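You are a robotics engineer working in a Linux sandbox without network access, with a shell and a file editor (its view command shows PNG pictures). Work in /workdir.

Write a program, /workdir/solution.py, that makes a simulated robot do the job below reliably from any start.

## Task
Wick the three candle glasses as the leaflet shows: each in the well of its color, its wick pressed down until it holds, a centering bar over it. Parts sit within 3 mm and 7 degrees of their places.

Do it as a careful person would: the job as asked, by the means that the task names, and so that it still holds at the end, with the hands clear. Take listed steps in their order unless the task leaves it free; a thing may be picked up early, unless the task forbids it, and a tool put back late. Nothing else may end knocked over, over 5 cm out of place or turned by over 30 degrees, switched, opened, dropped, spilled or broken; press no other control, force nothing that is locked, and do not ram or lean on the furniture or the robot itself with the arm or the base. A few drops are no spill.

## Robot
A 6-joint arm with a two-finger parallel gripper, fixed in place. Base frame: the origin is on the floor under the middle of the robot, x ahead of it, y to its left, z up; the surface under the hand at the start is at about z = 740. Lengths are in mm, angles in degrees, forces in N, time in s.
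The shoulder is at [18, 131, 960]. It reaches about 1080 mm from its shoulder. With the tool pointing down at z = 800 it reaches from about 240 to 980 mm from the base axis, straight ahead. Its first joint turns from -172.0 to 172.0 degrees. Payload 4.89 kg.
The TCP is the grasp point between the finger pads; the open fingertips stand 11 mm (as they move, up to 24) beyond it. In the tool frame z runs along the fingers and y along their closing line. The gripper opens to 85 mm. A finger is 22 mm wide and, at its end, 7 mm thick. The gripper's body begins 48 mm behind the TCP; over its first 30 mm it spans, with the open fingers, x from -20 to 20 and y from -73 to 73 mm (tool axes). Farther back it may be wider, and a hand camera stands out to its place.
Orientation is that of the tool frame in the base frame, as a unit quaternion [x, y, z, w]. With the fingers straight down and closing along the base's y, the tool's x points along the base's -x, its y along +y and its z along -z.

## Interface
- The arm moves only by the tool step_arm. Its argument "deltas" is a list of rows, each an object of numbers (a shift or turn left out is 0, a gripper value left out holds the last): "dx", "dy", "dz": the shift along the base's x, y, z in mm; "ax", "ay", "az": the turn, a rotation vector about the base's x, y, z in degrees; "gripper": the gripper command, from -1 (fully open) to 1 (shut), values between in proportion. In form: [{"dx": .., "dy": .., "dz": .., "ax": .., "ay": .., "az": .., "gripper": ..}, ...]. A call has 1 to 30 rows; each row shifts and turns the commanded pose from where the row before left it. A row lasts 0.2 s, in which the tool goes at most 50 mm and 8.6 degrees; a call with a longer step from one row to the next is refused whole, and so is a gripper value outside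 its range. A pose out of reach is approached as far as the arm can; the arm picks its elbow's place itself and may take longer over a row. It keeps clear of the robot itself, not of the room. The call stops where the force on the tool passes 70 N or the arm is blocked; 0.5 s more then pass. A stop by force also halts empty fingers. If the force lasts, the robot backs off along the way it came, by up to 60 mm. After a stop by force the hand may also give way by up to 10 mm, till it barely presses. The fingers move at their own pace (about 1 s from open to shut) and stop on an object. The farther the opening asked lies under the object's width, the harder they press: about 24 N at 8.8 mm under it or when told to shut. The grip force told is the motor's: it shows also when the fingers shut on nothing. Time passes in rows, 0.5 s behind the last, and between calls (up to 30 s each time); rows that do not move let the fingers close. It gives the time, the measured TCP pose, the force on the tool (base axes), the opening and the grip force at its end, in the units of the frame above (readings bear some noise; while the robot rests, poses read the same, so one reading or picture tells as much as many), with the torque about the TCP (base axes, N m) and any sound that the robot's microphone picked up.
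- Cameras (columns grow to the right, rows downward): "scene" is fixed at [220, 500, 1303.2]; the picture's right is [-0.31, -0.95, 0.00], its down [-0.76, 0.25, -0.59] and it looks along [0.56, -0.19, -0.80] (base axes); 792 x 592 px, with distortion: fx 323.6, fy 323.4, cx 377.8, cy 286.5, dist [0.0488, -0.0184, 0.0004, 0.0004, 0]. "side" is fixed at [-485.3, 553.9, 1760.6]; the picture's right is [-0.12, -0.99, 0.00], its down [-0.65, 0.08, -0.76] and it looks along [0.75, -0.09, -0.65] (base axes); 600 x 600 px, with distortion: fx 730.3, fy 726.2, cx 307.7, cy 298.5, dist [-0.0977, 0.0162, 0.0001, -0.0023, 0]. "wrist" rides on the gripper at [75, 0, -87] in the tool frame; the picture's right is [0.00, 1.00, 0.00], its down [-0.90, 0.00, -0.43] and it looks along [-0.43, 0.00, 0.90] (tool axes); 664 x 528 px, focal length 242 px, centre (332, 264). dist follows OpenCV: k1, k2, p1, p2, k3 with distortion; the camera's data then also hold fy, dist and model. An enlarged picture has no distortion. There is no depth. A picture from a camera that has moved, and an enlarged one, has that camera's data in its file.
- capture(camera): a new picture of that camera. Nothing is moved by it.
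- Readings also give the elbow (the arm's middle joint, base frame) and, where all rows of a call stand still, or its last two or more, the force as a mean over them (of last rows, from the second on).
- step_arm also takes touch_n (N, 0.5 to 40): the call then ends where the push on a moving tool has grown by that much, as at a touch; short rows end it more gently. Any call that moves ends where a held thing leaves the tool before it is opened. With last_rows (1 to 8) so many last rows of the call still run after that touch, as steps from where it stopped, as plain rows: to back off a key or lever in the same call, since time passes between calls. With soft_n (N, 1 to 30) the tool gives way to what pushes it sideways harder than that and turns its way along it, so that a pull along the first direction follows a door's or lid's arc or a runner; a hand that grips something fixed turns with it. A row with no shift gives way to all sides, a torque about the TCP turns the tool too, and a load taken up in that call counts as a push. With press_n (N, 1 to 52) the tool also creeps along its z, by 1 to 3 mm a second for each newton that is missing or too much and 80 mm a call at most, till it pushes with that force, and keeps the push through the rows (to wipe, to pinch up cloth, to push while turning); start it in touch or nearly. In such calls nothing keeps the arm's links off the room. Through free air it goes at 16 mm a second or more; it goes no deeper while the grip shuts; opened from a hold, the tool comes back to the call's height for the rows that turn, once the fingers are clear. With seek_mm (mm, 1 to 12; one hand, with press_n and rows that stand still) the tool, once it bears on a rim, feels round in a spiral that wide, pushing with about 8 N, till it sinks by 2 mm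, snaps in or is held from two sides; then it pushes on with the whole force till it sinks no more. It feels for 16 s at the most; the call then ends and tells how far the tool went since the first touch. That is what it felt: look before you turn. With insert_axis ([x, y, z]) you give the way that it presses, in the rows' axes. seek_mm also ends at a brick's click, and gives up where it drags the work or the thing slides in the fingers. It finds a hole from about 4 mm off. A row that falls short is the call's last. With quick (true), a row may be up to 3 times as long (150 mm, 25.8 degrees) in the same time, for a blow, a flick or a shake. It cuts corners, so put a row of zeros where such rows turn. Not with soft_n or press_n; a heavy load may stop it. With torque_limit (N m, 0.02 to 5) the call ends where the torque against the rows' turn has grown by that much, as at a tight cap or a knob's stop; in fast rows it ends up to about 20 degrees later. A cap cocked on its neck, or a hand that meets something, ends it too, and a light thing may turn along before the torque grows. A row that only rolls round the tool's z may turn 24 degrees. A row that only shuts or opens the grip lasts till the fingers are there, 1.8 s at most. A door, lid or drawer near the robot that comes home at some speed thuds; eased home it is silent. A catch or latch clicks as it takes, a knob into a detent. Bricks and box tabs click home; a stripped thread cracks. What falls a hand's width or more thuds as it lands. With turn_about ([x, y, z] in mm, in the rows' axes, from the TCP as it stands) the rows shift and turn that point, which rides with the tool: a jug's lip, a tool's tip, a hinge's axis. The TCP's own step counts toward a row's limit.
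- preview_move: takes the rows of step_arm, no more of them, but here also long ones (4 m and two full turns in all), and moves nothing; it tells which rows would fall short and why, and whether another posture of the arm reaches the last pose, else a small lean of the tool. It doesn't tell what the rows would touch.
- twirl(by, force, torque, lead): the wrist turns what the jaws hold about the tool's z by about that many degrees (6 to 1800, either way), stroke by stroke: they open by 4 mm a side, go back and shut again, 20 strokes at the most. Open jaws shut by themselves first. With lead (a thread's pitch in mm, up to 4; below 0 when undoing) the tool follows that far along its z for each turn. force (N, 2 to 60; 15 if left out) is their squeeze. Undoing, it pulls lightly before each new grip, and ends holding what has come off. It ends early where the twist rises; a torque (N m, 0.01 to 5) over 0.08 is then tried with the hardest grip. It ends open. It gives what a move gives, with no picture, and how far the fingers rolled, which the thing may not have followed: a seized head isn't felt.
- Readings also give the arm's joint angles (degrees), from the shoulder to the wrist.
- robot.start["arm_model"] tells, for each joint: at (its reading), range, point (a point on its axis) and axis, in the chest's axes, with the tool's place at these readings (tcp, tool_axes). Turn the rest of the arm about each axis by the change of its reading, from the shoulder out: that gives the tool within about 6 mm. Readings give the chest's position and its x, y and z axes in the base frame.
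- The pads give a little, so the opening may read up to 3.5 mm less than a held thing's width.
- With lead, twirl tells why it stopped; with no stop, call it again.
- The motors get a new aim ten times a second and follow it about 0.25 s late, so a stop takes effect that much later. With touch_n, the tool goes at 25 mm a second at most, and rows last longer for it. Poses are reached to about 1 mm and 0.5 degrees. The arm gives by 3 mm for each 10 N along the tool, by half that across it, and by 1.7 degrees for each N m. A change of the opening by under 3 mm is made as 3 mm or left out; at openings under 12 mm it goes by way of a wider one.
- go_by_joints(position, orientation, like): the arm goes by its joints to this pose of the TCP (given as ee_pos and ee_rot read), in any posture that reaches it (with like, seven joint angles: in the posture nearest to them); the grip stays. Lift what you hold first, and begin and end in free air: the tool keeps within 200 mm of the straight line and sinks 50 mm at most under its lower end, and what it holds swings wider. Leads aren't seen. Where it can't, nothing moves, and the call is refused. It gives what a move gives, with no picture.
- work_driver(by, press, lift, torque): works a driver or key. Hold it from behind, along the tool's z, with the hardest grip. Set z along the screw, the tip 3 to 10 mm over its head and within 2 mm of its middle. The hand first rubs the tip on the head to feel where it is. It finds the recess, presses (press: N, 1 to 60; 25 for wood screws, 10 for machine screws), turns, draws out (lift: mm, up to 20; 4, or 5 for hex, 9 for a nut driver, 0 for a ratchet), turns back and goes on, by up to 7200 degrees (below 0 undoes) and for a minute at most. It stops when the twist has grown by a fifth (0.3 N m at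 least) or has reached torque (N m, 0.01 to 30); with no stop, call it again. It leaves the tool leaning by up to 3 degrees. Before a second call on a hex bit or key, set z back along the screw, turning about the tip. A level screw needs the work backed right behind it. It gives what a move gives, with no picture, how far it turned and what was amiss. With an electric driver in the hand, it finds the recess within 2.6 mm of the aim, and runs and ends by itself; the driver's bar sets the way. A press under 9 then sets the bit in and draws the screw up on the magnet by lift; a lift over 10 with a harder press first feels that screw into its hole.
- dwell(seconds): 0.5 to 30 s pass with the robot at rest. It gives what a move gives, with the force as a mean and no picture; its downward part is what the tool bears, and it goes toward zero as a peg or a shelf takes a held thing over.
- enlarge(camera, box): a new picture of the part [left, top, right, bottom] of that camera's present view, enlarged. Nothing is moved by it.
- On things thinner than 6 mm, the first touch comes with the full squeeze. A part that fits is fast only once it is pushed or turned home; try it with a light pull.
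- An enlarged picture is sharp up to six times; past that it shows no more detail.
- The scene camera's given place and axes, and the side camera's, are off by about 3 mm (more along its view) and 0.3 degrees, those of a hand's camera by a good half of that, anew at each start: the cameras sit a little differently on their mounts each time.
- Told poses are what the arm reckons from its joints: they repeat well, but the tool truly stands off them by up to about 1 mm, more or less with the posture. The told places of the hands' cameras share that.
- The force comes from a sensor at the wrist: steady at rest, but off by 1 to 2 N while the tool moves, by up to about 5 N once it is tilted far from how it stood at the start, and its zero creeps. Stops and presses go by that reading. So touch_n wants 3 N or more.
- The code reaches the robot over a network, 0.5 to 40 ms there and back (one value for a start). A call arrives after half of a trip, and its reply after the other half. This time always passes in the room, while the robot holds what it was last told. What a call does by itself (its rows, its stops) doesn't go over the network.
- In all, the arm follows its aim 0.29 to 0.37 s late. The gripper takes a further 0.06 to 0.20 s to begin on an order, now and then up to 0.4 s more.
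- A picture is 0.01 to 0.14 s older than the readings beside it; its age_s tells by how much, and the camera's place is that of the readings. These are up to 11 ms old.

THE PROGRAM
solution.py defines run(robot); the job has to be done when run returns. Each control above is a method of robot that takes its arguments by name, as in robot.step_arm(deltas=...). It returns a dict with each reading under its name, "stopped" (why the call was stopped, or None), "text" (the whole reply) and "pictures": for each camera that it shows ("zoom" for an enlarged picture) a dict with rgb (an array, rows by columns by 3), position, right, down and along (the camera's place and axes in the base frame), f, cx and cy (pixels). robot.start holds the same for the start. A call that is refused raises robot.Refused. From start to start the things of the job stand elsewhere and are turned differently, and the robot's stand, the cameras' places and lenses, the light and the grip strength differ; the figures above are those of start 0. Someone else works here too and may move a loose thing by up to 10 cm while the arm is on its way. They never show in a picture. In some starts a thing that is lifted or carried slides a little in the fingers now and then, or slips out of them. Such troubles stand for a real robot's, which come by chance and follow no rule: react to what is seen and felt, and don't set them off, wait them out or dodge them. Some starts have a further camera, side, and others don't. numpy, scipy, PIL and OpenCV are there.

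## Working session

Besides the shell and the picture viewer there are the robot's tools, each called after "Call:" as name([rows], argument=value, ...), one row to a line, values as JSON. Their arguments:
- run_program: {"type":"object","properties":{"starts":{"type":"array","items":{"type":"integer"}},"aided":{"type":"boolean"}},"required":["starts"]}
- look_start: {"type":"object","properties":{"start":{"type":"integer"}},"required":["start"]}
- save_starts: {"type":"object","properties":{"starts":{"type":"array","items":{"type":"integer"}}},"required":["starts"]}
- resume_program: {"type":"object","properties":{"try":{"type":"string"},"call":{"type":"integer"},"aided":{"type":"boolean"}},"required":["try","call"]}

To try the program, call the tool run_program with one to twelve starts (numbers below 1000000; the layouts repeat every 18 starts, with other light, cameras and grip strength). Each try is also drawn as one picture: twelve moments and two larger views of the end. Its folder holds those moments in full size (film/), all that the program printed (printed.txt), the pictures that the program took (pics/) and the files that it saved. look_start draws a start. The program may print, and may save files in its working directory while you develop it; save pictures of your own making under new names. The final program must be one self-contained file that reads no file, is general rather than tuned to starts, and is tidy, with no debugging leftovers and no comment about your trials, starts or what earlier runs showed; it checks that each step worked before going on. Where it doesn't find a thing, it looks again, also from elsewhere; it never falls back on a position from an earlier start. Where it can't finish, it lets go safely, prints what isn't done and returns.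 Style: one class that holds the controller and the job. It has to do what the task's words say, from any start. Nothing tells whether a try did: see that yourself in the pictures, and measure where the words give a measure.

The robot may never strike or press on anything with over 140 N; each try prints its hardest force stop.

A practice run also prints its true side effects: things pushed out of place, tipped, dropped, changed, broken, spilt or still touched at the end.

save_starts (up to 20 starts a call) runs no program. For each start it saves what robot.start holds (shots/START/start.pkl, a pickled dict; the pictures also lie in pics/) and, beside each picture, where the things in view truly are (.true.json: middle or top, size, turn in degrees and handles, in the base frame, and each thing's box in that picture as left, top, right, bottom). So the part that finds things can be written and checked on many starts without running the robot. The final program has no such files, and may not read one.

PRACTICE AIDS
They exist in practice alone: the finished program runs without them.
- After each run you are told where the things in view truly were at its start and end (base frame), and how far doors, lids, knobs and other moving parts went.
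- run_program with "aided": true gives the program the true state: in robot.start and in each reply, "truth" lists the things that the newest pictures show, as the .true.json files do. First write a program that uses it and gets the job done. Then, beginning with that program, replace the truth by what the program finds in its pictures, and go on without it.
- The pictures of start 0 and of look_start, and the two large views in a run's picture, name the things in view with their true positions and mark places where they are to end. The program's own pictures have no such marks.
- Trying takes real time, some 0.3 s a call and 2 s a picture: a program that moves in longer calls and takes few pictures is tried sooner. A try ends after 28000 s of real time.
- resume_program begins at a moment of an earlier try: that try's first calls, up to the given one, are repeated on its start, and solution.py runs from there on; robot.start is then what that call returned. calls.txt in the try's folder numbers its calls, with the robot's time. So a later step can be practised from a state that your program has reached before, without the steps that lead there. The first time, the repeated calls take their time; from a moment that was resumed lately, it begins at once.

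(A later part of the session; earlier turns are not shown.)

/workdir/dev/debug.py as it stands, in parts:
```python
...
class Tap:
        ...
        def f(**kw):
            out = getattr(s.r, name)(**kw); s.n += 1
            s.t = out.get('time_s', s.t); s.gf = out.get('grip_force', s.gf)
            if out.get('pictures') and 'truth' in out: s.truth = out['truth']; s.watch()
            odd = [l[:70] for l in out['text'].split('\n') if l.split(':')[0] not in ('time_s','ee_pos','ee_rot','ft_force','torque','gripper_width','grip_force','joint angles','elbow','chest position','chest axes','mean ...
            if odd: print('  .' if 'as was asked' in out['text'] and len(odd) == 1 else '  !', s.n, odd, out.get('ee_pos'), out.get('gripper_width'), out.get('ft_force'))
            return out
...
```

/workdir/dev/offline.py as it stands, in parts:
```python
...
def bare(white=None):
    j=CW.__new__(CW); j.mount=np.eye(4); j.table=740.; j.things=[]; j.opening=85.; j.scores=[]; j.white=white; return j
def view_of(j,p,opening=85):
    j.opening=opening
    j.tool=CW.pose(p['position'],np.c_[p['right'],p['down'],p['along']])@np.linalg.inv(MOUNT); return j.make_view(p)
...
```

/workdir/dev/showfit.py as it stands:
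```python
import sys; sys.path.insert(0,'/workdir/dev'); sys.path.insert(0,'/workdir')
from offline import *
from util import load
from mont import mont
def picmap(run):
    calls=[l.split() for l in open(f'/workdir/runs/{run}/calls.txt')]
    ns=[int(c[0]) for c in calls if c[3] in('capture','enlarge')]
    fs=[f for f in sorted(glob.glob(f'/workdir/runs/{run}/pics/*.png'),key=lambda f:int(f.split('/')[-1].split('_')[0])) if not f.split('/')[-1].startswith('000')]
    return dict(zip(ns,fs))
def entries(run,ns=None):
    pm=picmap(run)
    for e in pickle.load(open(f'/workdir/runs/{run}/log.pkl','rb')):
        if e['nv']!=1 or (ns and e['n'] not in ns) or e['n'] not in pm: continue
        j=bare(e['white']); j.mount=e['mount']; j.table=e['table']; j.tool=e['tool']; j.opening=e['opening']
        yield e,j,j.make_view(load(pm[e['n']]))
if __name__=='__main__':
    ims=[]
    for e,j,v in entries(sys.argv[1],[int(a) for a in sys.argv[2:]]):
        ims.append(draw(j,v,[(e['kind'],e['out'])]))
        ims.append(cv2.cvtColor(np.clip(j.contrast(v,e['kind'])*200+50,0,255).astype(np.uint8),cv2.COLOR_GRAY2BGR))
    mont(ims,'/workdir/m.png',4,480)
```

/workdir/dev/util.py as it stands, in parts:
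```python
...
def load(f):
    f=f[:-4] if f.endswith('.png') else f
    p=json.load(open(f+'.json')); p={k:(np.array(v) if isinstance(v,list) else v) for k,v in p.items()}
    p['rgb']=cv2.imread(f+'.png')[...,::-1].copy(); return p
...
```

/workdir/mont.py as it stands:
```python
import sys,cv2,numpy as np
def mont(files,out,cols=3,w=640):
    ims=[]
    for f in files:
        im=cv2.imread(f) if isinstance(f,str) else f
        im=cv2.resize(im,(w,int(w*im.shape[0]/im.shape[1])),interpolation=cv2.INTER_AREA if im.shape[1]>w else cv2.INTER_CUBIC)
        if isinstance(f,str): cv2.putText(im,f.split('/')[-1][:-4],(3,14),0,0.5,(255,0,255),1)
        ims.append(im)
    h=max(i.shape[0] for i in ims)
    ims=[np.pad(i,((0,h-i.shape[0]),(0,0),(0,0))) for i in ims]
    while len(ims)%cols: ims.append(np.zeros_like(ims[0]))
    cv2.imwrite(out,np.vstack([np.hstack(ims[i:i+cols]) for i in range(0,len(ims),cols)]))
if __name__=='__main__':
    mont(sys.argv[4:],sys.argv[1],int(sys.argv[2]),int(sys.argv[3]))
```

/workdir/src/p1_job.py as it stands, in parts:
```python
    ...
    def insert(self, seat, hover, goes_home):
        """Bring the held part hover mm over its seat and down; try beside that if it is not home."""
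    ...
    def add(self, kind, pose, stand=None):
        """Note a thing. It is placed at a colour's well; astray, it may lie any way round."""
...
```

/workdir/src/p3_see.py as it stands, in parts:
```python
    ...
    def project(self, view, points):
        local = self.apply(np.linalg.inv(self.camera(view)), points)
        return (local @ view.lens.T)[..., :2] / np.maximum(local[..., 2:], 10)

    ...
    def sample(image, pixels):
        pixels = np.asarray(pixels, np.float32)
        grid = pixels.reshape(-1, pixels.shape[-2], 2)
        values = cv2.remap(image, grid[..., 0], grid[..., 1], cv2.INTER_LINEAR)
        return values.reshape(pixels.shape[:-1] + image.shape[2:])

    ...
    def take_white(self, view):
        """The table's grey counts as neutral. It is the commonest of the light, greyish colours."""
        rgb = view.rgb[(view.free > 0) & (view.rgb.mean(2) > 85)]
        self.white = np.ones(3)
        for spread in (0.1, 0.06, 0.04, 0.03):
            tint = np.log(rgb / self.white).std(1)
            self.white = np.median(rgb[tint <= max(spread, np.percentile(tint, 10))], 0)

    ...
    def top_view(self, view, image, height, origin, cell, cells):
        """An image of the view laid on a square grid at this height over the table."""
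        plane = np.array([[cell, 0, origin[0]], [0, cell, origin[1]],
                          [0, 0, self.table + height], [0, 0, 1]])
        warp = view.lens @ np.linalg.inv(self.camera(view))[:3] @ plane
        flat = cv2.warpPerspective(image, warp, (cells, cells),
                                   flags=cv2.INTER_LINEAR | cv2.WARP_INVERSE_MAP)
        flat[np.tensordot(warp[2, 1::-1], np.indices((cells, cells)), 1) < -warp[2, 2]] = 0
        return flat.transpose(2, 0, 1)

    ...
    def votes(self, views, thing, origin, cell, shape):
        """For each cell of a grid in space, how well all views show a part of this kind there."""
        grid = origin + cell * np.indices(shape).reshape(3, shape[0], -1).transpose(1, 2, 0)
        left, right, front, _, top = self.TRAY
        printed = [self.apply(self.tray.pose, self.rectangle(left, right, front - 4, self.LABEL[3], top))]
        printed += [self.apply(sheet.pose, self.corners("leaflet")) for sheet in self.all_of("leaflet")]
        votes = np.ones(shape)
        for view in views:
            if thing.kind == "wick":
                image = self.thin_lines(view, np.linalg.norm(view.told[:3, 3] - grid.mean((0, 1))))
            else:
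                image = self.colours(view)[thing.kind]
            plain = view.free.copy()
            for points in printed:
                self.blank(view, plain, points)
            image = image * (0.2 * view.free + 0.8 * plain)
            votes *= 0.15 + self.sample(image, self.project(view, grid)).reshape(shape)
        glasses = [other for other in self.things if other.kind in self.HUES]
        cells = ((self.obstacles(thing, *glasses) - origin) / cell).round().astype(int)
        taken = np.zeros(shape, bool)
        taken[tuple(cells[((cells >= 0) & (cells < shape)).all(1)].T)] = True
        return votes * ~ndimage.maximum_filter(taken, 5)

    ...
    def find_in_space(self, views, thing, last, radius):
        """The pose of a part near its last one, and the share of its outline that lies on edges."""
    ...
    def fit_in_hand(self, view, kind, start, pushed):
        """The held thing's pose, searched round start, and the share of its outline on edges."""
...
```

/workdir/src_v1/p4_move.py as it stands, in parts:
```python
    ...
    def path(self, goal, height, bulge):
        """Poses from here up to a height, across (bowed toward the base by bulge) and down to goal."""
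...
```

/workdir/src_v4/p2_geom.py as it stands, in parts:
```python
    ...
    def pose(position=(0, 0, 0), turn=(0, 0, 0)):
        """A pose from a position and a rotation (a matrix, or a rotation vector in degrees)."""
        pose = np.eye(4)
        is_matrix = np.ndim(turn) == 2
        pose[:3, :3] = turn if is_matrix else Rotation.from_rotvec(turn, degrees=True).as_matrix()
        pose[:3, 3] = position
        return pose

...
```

View /workdir/runs/033_start410/film.png

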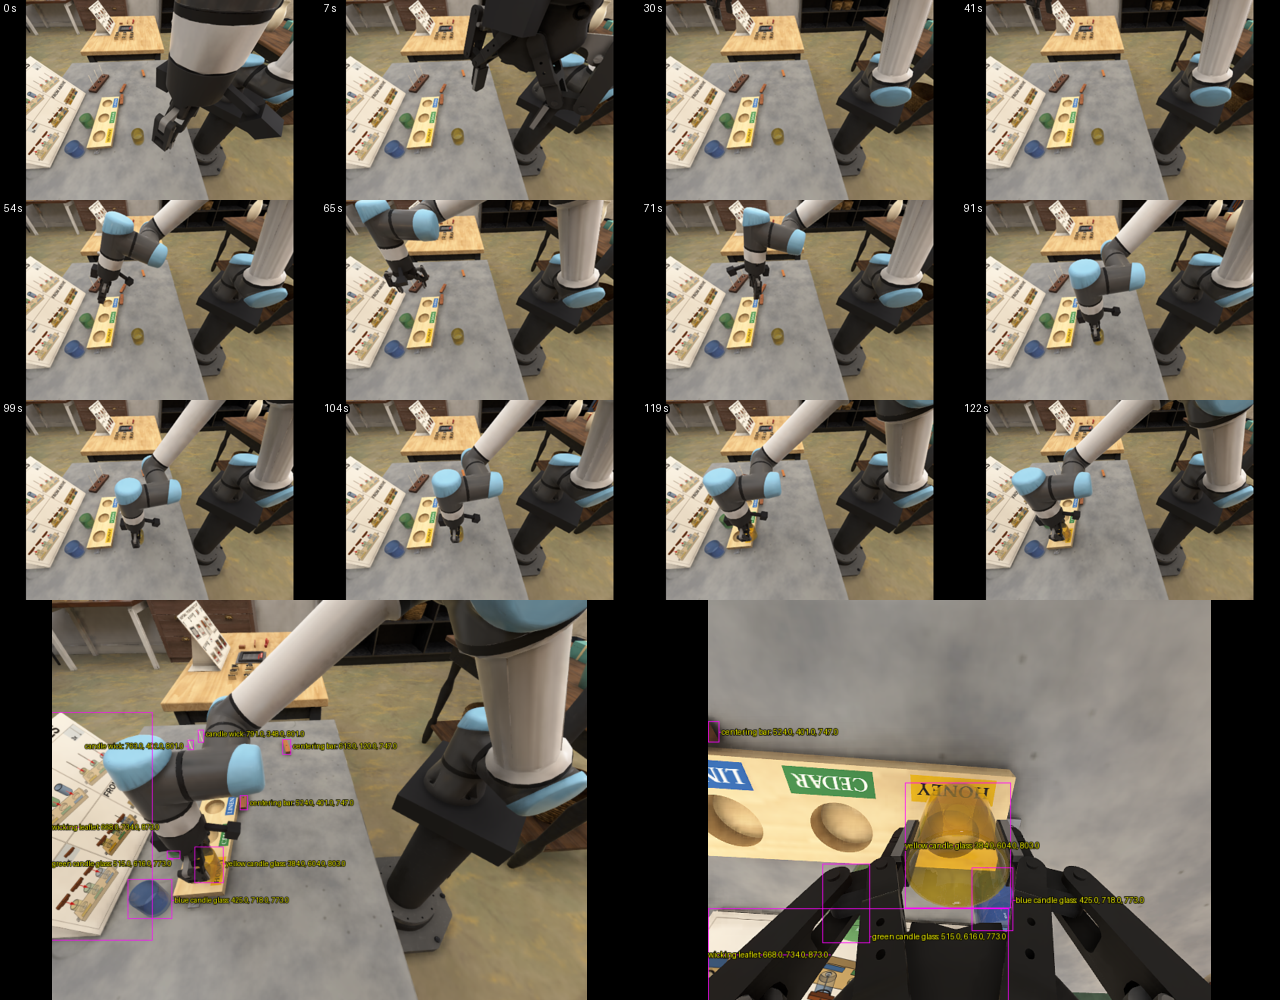

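```bash
cd /workdir && free -m | head -2; cat /sys/fs/cgroup/memory.max /sys/fs/cgroup/memory.peak /sys/fs/cgroup/memory.events 2>/dev/null; cat > dev/t_mem.py <<'EOF'
import sys; sys.path.insert(0,'/workdir/dev')
from showfit import *
import tracemalloc, resource
def meas(name,f):
    tracemalloc.start(); t=time.process_time(); out=f(); print(name,'cpu %.1f'%(time.process_time()-t),'peak MB %.0f'%(tracemalloc.get_traced_memory()[1]/1e6),'rss %.0f'%(resource.getrusage(0).ru_maxrss/1e3)); tracemalloc.stop(); return out
j=bare(); j.take_white(view_of(j,load('runs/033_start410/pics/000_wrist.png')))
v=view_of(j,load('runs/033_start410/pics/072_zoom.png'),54)
print(meas('410 glass',lambda:j.fit_in_hand(v,'yellow',j.pose((384,604,770)),False)))
seen=set()
for e,j,v in entries('033_start400'):
    if e['dof']==-1 and e['kind'] not in seen:
        seen.add(e['kind']); meas(e['kind'],lambda:j.fit_in_hand(v,e['kind'],e['start'],False))
EOF
python3 dev/t_mem.py
```

```text
               total        used        free      shared  buff/cache   available
Mem:            3984         299        3745          13         128        3685
410 glass cpu 1.7 peak MB 543 rss 650
(array([[  1.  ,   0.  ,  -0.  , 386.15],
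       [ -0.  ,   1.  ,  -0.01, 604.31],
       [  0.  ,   0.01,   1.  , 769.36],
       [  0.  ,   0.  ,   0.  ,   1.  ]]), np.float64(0.918918918918919))
yellow cpu 1.2 peak MB 543 rss 684
green cpu 1.6 peak MB 543 rss 684
blue cpu 1.4 peak MB 543 rss 684
wick cpu 1.3 peak MB 392 rss 684
bar cpu 1.2 peak MB 415 rss 684
```

```bash
cd /workdir && cp src/p3_see.py /tmp/p3_before.py && python3 - <<'EOF'
p='/workdir/src/p3_see.py'
s=open(p).read()
s=s.replace('''        grid = origin + cell * np.indices(shape).reshape(3, shape[0], -1).transpose(1, 2, 0)
''','''        middle = origin + cell * np.array(shape) / 2
''')
s=s.replace("view.told[:3, 3] - grid.mean((0, 1))","view.told[:3, 3] - middle")
s=s.replace('''            votes *= 0.15 + self.sample(image, self.project(view, grid)).reshape(shape)
''','''            layers = [self.top_view(view, image, cell * level, origin, cell, shape[0])
                      for level in range(shape[2])]
            votes *= 0.15 + np.concatenate(layers).T
''')
s=s.replace("        return flat.transpose(2, 0, 1)","        return np.atleast_3d(flat).transpose(2, 0, 1)")
open(p,'w').write(s)
EOF
cat > /tmp/t_same.py <<'EOF'
import sys; sys.path.insert(0,'/workdir/dev')
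from showfit import *
import resource
d='/workdir/runs/033_start407'
L=pickle.load(open(d+'/log.pkl','rb')); pm=picmap('033_start407')
e=[e for e in L if e['n']==330][0]
j=bare(e['white']); j.mount=e['mount']; j.table_outline=None
j.tray=j.add('tray',[e for e in L if e['dof']==10][0]['out'])
V=[view_of(j,load(pm[n])) for n in sorted(pm) if n<=330][-3:]
for kind in ('bar','wick','blue'):
    t=time.process_time(); th=NS(kind=kind); v=j.votes(V,th,np.array([325,283,740.]),2.,(170,170,70)); P,q=j.find_in_space(V,th,j.pose((495,453,740)),170)
    print(kind,v.sum().round(),np.unravel_index(v.argmax(),v.shape)[0],P[:3,3],round(q,2),'cpu %.1f'%(time.process_time()-t),'rss %.0f'%(resource.getrusage(0).ru_maxrss/1e3))
EOF
python3 /tmp/t_same.py; cp src/p3_see.py /tmp/p3_after.py; cp /tmp/p3_before.py src/p3_see.py; python3 /tmp/t_same.py; cp /tmp/p3_after.py src/p3_see.py; grep -B3 -A25 "^G 2[78][0-9].* bar" runs/033_start402/log.txt | cut -c1-170 | head -40
```

```text
bar 13323.0 0 [455.43 475.4  752.98] 0.85 cpu 3.2 rss 778
wick 15069.0 8 [552.75 550.65 753.53] 0.76 cpu 2.2 rss 778
blue 17867.0 101 [574.8  514.99 773.79] 0.29 cpu 3.8 rss 778
bar 13323.0 0 [455.43 475.4  752.98] 0.85 cpu 3.4 rss 778
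wick 15069.0 8 [552.74 550.65 753.53] 0.76 cpu 2.4 rss 779
blue 17867.0 101 [574.8  514.99 773.79] 0.29 cpu 4.0 rss 779
  ! 272 ['heard: snap'] [587.4, 446.1, 845.3] 3.1 [-1.5, -1.9, 13.3]
  p 272 off [-0.5 -0.5 39.2] F [-1.6 -1.5 13.2] calls 3 ['snap']
    T 277 wick [587.0, 446.0, 810.0] tilt 0 yaw -63.0
G 277 t 503.6 bar [358.4 539.  739.9] lean 15 roll -72 open 32
  f 279 bar 3 q 1.00 [358.8 538.5 739.9] moved [-0.1  0.1  0. ] est-true [ 0.8  0.5 -0.1] tilt 0 yaw 112.0
  h 285 bar t 518 q 0.93 at [358. 540. 768.] moved [-0.6  2.3 -1.5] 0.2 deg est-true [ 0.3  2.4 -1.9] tilt 0 yaw 112.0 w 17.9 gf 41.0
  h 287 bar t 522 q 0.93 at [383. 541. 768.] moved [-0.7  2.2 -1.8] 0.1 deg est-true [-0.4  2.4 -1.5] tilt 0 yaw 117.0 w 17.9 gf 41.0
  h 289 bar t 526 q 0.93 at [405. 548. 785.] moved [-0.5  1.7 -1.4] 0.2 deg est-true [ 0.2  1.8 -1.7] tilt 0 yaw 122.0 w 17.9 gf 40.7
  SLID 291 bar t 530 q 0.90 at [412. 555. 816.] moved [-2.5  4.1 -4.9] 1.2 deg est-true [-1.6  3.9 -3. ] tilt 3 yaw 125.0 w 17.9 gf 40.6
  h 293 bar t 534 q 0.90 at [430. 569. 822.] moved [ 1.2 -1.4  0.6] 1.2 deg est-true [-1.7  2.6 -2.6] tilt 3 yaw 130.0 w 17.9 gf 40.9
  h 295 bar t 537 q 0.92 at [430. 570. 871.] moved [ 1.2 -1.3  0.4] 1.2 deg est-true [-0.9  2.8 -2.1] tilt 3 yaw 130.0 w 17.9 gf 40.6
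  h 297 bar t 540 q 0.96 at [447. 586. 871.] moved [ 1.3 -0.9  0.4] 1.2 deg est-true [-1.9  2.7 -2.6] tilt 2 yaw 135.0 w 17.9 gf 41.3
  h 299 bar t 542 q 0.96 at [447. 585. 872.] moved [ 1.2 -1.1  0. ] 1.2 deg est-true [-2.   2.6 -2.8] tilt 2 yaw 135.0 w 17.9 gf 40.8
  . 302 ['stopped in row 5: the force on the tool changed by as much as was aske'] [476.5, 556.7, 895.4] 17.9 [0.9, -0.4, 0.8]
  p 304 off [ 0.3  0.2 58.3] F [-0.5 -0.7  6.2] calls 3 []
  SLID 306 bar t 551 q 0.90 at [449. 585. 874.] moved [ 2.3 -1.8  1.5] 1.5 deg est-true [-0.5  2.4 -1.2] tilt 2 yaw 135.0 w 17.9 gf 40.7
  h 308 bar t 554 q 0.90 at [446. 587. 873.] moved [ 0.2 -0.2 -0.3] 0.0 deg est-true [-0.5  2.  -1.2] tilt 0 yaw 135.0 w 17.9 gf 40.9
  . 311 ['stopped in row 12: the force on the tool changed by as much as was ask'] [474.6, 558.3, 838.6] 17.9 [1.5, -0.5, 0.7]
  p 313 off [0.2 0.3 4.4] F [-1.3 -0.2  7.5] calls 4 []
    T 317 centering bar [446.0, 586.0, 817.0] tilt 0 yaw 135.0
  f 317 bar 4 q 0.95 [446.4 587.  809.1] moved [ 0.6 -0.3 -0.8] est-true [ 0.4  1.  -0.9] tilt 0 yaw 135.0
G 319 t 576.4 bar [384.4 353.1 739.9] lean 0 roll 44 open 32
  f 321 bar 3 q 1.00 [384.3 352.8 739.9] moved [-1.8  0.4  0. ] est-true [ 0.3  0.8 -0.1] tilt 0 yaw -13.0
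  h 331 bar t 595 q 0.91 at [385. 353. 769.] moved [ 0.4  0.2 -1.3] 0.4 deg est-true [ 0.6  0.3 -1.1] tilt 0 yaw -13.0 w 17.9 gf 40.2
  h 333 bar t 599 q 0.89 at [404. 376. 768.] moved [ 0.4 -0.  -1.2] 0.3 deg est-true [ 0.6 -0.3 -1.7] tilt 0 yaw -17.0 w 17.9 gf 40.9
  h 335 bar t 602 q 0.90 at [423. 399. 769.] moved [ 0.1 -0.2 -0.9] 0.2 deg est-true [ 0.9 -0.6 -1.3] tilt 0 yaw -22.0 w 17.9 gf 40.6
  h 337 bar t 606 q 0.89 at [442. 423. 768.] moved [ 0.4  0.1 -1.2] 0.3 deg est-true [ 1.   0.1 -1.6] tilt 0 yaw -26.0 w 17.9 gf 40.9
  h 339 bar t 610 q 0.90 at [461. 447. 768.] moved [ 0.4 -0.  -1.2] 0.4 deg est-true [ 0.8 -0.3 -1.5] tilt 0 yaw -31.0 w 17.9 gf 40.8
  h 341 bar t 613 q 0.88 at [461. 446. 797.] moved [ 0.5 -0.2 -1. ] 0.2 deg est-true [ 0.7 -0.6 -0.8] tilt 0 yaw -31.0 w 17.9 gf 40.4
```

```bash
cd /workdir && cat mk.sh && ./mk.sh final && wc solution.py && sed -n 1,330p solution.py
```

```text
#!/bin/sh
cd /workdir; cat src/p*.py > solution.py; [ "$1" = final ] || cat dev/debug.py >> solution.py; python3 -m py_compile solution.py
 1380  8172 72081 solution.py
"""Wick three candle glasses: glasses into their wells, wicks pressed home, centering bars on top.

Everything is found with the hand camera, which is first calibrated on the tray. Poses are 4 x 4
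matrices in the base frame (mm). A thing's origin is the middle of its foot, with z along its
upright axis and x along its length.
"""
import re
from contextlib import suppress
from itertools import permutations, product
from types import SimpleNamespace

import cv2
import numpy as np
from scipy import ndimage
from scipy.optimize import least_squares
from scipy.spatial.transform import Rotation


class CandleWicker:
    """The arm's controller, its eyes and the job. A step that fails raises RuntimeError."""

    # Hue of each glass and of its label, in degrees, with the table's grey as white.
    HUES = {"yellow": 51, "green": 128, "blue": -143}

    # Sizes of the parts.
    TRAY = (-150, 150, -62, 42, 22)  # x from, x to, y from, y to, height; wells lie on y = 0
    WELL_X, WELL_RADIUS, WELL_FLOOR = (-100, 0, 100), 27.6, 8
    LABEL = (-35, 35, -58, -34)
    GLASS_RADIUS, GLASS_HEIGHT, GLASS_FLOOR, GLASS_WALL = 27, 66, 6, 2.1
    STAND = (-90, 90, -25, 25, 18)
    SOCKET_X, SOCKET_RADIUS, SOCKET_FLOOR = (-60, 0, 60), 11, 6
    WICK_LENGTH, WICK_WIDTH, TAB_RADIUS = 111, 3, 10.05
    BAR = (-40, 40, -9, 9, 14)
    BAR_STEP, BAR_BOSS, BAR_HOLE, BAR_FUNNEL = 4, 22, 2.3, 4.7
    LEAFLET_HALF, LEAFLET_BACK, LEAFLET_HEIGHT = 210, 125, 268

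    # The hand.
    FULL_OPENING, PALM = 85, -48
    TOOL_DOWN = np.diag([-1.0, 1.0, -1.0])
    HAND_BOXES = np.array([[(-24, -77, -82), (24, 77, -45)],  # palm (tool frame)
                           [(-44, -66, -150), (44, 66, -68)],  # gripper body
                           [(30, -29, -134), (112, 29, -68)],  # camera
                           [(-52, -52, -240), (52, 52, -136)]], float)  # flange
    JOINT_RADIUS = 58

    # Heights: of a carried thing over the table, and of the hand over a grasp when it looks.
    CARRY_HEIGHT, HOVER = 30, 60

    def __init__(self, robot):
        self.robot = robot
        self.sounds = []
        self.note(robot.start)
        self.aim = self.tool.copy()
        self.idle_force = self.force
        self.read_arm(robot.start)
        self.table = 740.0
        self.table_outline = None
        self.mount = np.eye(4)
        self.things = []
        self.held = None
        self.wells = {}
        self.missed = []
        first = self.make_view(robot.start["pictures"]["wrist"])
        self.told_mount = np.linalg.inv(self.tool) @ first.told
        self.lens = first.lens
        self.picture_size = np.array(first.rgb.shape[1::-1])
        self.take_white(first)

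    # ------------------------------------------------------------------ the job

    def run(self):
        steps = [(part, colour) for part in ("glass", "wick", "bar") for colour in self.HUES]
        try:
            self.find_layout()
            for _ in range(3):
                while steps:
                    self.install(*steps[0])
                    steps.pop(0)
                steps = self.review()
                if not steps:
                    break
        except (RuntimeError, self.robot.Refused) as trouble:
            print(f"Stopped: {trouble}.")
        left = ", ".join(f"{colour} {part}" for part, colour in steps)
        print(f"Not done: {left}." if steps else "All three glasses are wicked.")
        self.rise_to(260)

    def install(self, part, colour):
        """Put one part in its place at the well of this colour, starting afresh after a mishap."""
        height, put = {"glass": (0, self.put_glass), "wick": (self.GLASS_FLOOR, self.put_wick),
                       "bar": (self.GLASS_HEIGHT - self.BAR_STEP, self.put_bar)}[part]
        seat = self.raised(self.wells[colour], height)
        for _ in range(10):
            try:
                thing = self.locate(colour if part == "glass" else part)
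                self.pick(thing)
                put(seat)
                self.release(seat)
                if part != "wick" and not self.shows_in_place(thing):
                    raise RuntimeError("it does not show in its place")
                thing.placed, thing.astray = colour, False
                return
            except (RuntimeError, self.robot.Refused) as trouble:
                print(f"{colour} {part}: {trouble}")
                self.let_go()
        raise RuntimeError(f"the {colour} {part} could not be put in place")

    def put_glass(self, seat):
        def sink_home(goal):
            if self.lower(goal, push=6) > 3:
                self.feel_down(push=8)
            return self.tool[2, 3] - goal[2, 3] < 3.5

        self.insert(seat, self.TRAY[4] - self.WELL_FLOOR + 8, sink_home)

    def put_wick(self, seat):
        def press_home(goal):
            if self.lower(goal, push=3) < 10:
                room = self.apply(self.held.hold, (0, 0, self.WICK_LENGTH))[2] - self.PALM
                self.press_down(self.raised(self.tool, -room - 12), 40)
            return "snap" in self.sounds

        self.insert(seat, self.GLASS_HEIGHT - self.GLASS_FLOOR + 8, press_home)

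    def put_bar(self, seat):
        wick_top = self.GLASS_FLOOR + self.WICK_LENGTH
        hover = wick_top - self.GLASS_HEIGHT + self.BAR_STEP + 8
        self.insert(seat, hover, lambda goal: self.lower(goal, push=5) < 2.5)

    def insert(self, seat, hover, goes_home):
        """Bring the held part hover mm over its seat and down; try beside that if it is not home."""
        for offset in ((0, 0), (0, 0), (2, 0), (-2, 0), (0, 2), (0, -2)):
            goal = self.carry(seat @ self.pose((*offset, 0)), hover)
            if goes_home(goal):
                return
            self.move(self.raised(self.aim, goal[2, 3] + hover - self.aim[2, 3]))
            self.check_hold(pushed=True)
        raise RuntimeError("it does not go home")

    def shows_in_place(self, thing):
        """Whether a glass or bar is seen where it was put."""
        def vary(start, values):
            return start @ self.pose(values[:3], (0, 0, values[3]))

        view = self.zoom(self.apply(thing.pose, self.corners(thing.kind)))
        play = 1 if thing.kind == "bar" else 0.3
        pose, share = self.fit([view], thing.kind, thing.pose, vary, (play, play, 3, 3), (2, 1.5, 1),
                               thing.kind == "bar")
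        off = pose[:3, 3] - thing.pose[:3, 3]
        return share > 0.4 and np.linalg.norm(off[:2]) < 3 and off[2] < 3

    def review(self):
        """The steps to do again because a bar no longer shows on its glass."""
        steps = []
        for bar in self.all_of("bar"):
            self.travel(self.viewpoint(bar.pose[:3, 3], 230, self.heading(bar.pose[:, 1]), 15))
            if not self.shows_in_place(bar):
                steps.append(("bar", bar.placed))
                bar.placed, bar.astray = None, True
        return steps

    # ------------------------------------------------------------------ handling

    def pick(self, thing):
        grasp = self.plan_grasp(thing)
        self.travel(self.raised(grasp.tool, self.HOVER), grasp.opening)
        before = thing.pose
        self.measure(thing.stand or thing)
        if self.distance(before, thing.pose) > 4:
            raise RuntimeError("it has moved")
        tool = thing.pose @ np.linalg.inv(before) @ grasp.tool
        self.settle(self.raised(tool, self.HOVER - 5))
        thing.astray = True
        if self.move(tool, touch_n=5):
            self.settle(tool)
        elif self.distance(self.tool, tool) > 4:
            raise RuntimeError("the fingers met something")
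        self.grip(0)
        if abs(self.opening - grasp.width) > min(4.5, grasp.width / 2):
            raise RuntimeError("the fingers did not close on it")
        thing.hold = np.linalg.inv(self.tool) @ thing.pose
        thing.hold[1, 3] -= self.apply(thing.hold, self.middle(thing.kind))[1]
        thing.stand, thing.width = None, self.opening
        self.forget(thing)
        self.held = thing
        self.move(self.raised(self.aim, self.CARRY_HEIGHT))
        if self.tilt(thing.pose) > 20 or thing.width > 60:
            raise RuntimeError("it has to be set down straight and taken anew")
        self.check_hold()

    def check_hold(self, pushed=False, look=True):
        """Make sure that the thing is still held, and see how. True if it has slid in the fingers."""
        thing = self.held
        if self.opening < thing.width - min(5, thing.width / 2):
            thing.pose = self.pose((*(self.tool @ thing.hold)[:2, 3], self.table))
            self.things.append(thing)
            self.held = None
            raise RuntimeError("it slipped out of the fingers")
        hold = self.find_hold(thing, pushed) if look else thing.hold
        slid = self.distance(hold, thing.hold) > 3
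        if slid or pushed:
            thing.hold = hold
        return slid

    def carry(self, seat, hover, parking=False):
        """Bring the held thing to hover mm over a seat. Gives the tool's pose that would seat it."""
        touches = 0
        for _ in range(10):
            goal = self.plan_placing(seat, parking)
            for leg in self.route(self.raised(goal, hover), extra=12 * touches):
                arrived = self.move(*leg, touch_n=4)
                touches += not arrived
                if self.check_hold(pushed=not arrived, look=not parking) or not arrived:
                    break
            else:
                goal = self.plan_placing(seat, parking, like=goal)
                self.settle(self.raised(goal, hover - 2))
                return goal
        raise RuntimeError("it could not be carried to its place")

    def lower(self, goal, push):
        """Lower the held thing until it bears this push. Gives how far over goal that is."""
        self.sounds.clear()
        self.idle_force = self.force
        self.press_down(self.raised(goal, -6), push)
        return self.tool[2, 3] - goal[2, 3]

    def release(self, pose):
        """Open the fingers round the held thing, which then rests at pose, and rise clear of it."""
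        thing, self.held = self.held, None
        self.move(self.raised(self.aim, max(self.tool[2, 3] - self.aim[2, 3], 0)))
        self.grip(self.opening + 11)
        thing.pose = pose
        self.things.append(thing)
        self.move(self.raised(self.aim, 80))

    def let_go(self):
        """Set whatever is held on a free spot, as upright as it can be; raise the open hand."""
        for seat in self.parking_seats() if self.held else ():
            try:
                self.lower(self.carry(seat, 25, parking=True), push=3)
                break
            except RuntimeError:
                if not self.held:
                    break
        if self.held:
            self.lower(self.raised(self.tool, self.table - self.lowest(self.tool, self.held)), push=3)
            self.release(self.tool @ self.held.hold)
        elif self.tool[2, 3] < self.table + 170:
            self.grip(self.opening + 11)
        self.rise_to(170)

    def rise_to(self, height):
        self.move(self.raised(self.aim, max(self.table + height - self.aim[2, 3], 0)))

    # ------------------------------------------------------------------ where things are

    def all_of(self, kind):
        return [thing for thing in self.things if thing.kind == kind]

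    def add(self, kind, pose, stand=None):
        """Note a thing. It is placed at a colour's well; astray, it may lie any way round."""
        thing = SimpleNamespace(kind=kind, pose=pose, stand=stand, placed=None, astray=False)
        self.things.append(thing)
        if kind == "stand":
            for x in self.SOCKET_X:
                self.add("wick", pose @ self.pose((x, 0, self.SOCKET_FLOOR)), thing)
        return thing

    def forget(self, thing):
        self.things = [other for other in self.things if other is not thing]

    def shift(self, thing, pose):
        """Note a thing's new pose. The stand takes its wicks along."""
        if thing.kind in ("stand", "bar") and pose[:3, 0] @ thing.pose[:3, 0] < 0:
            pose = pose @ self.pose(turn=(0, 0, 180))
        for wick in self.things:
            if wick.stand is thing:
                wick.pose = pose @ np.linalg.inv(thing.pose) @ wick.pose
        thing.pose = pose

    def overview(self, azimuth, radius=540):
        """A view over the table from high up, as near as the arm gets to this side of its base."""
        toward = np.array([np.cos(np.radians(azimuth)), np.sin(np.radians(azimuth))])
        with suppress(RuntimeError):
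            self.travel(self.tool_pose((*(self.base + radius * toward), self.table + 440), azimuth, 12),
                        self.FULL_OPENING)
        return self.capture()

    def survey(self, centre, spread=26, radius=540):
        middle = self.heading(centre[:2, 3] - self.base)
        return [self.overview(middle + turn, radius) for turn in (-spread, 0, spread)]

    def find_layout(self):
        views = self.find_tray()
        self.outline_table(views)
        self.find_leaflet(views)
        self.update(views, self.tray.pose, 600)
        views += self.calibrate()
        self.read_labels(views[-2:])
        self.update(views, self.tray.pose, 600)

    def find_tray(self):
        """Look round until the tray shows, then find it in a survey. Gives the survey's views."""
        def match(views, centre):
            return self.best_match(views, "tray", centre, (12, 8, 5, 3, 2), turns=(0, 180))

        start = self.heading(self.tool[:2, 3] - self.base)
        self.rise_to(400)
        for turn in (0, -25, 25, -50, 50, -75, 75):
            pose = match([self.overview(start + turn)], self.tool)
            views = [] if pose is None else self.survey(pose)
            pose = match(views, pose) if views else None
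            if pose is not None:
                self.tray = self.add("tray", pose)
                return views
        raise RuntimeError("the tray was not found")

    def find_leaflet(self, views):
        for _ in range(2):
            pose = self.best_match(views, "leaflet", self.tray.pose, (16, 10, 6, 3))
            if pose is not None:
                self.add("leaflet", pose)
                return
            views = self.survey(self.tray.pose, 16, 680)

    def best_match(self, views, kind, centre, reaches, turns=(0,)):
        """The pose near centre at which a thing's colour and outline show best, if they do."""
        matches = [(0, None)]
        for (score, pose), turn in product(self.search(views, kind, centre, 600, 3), turns):
```

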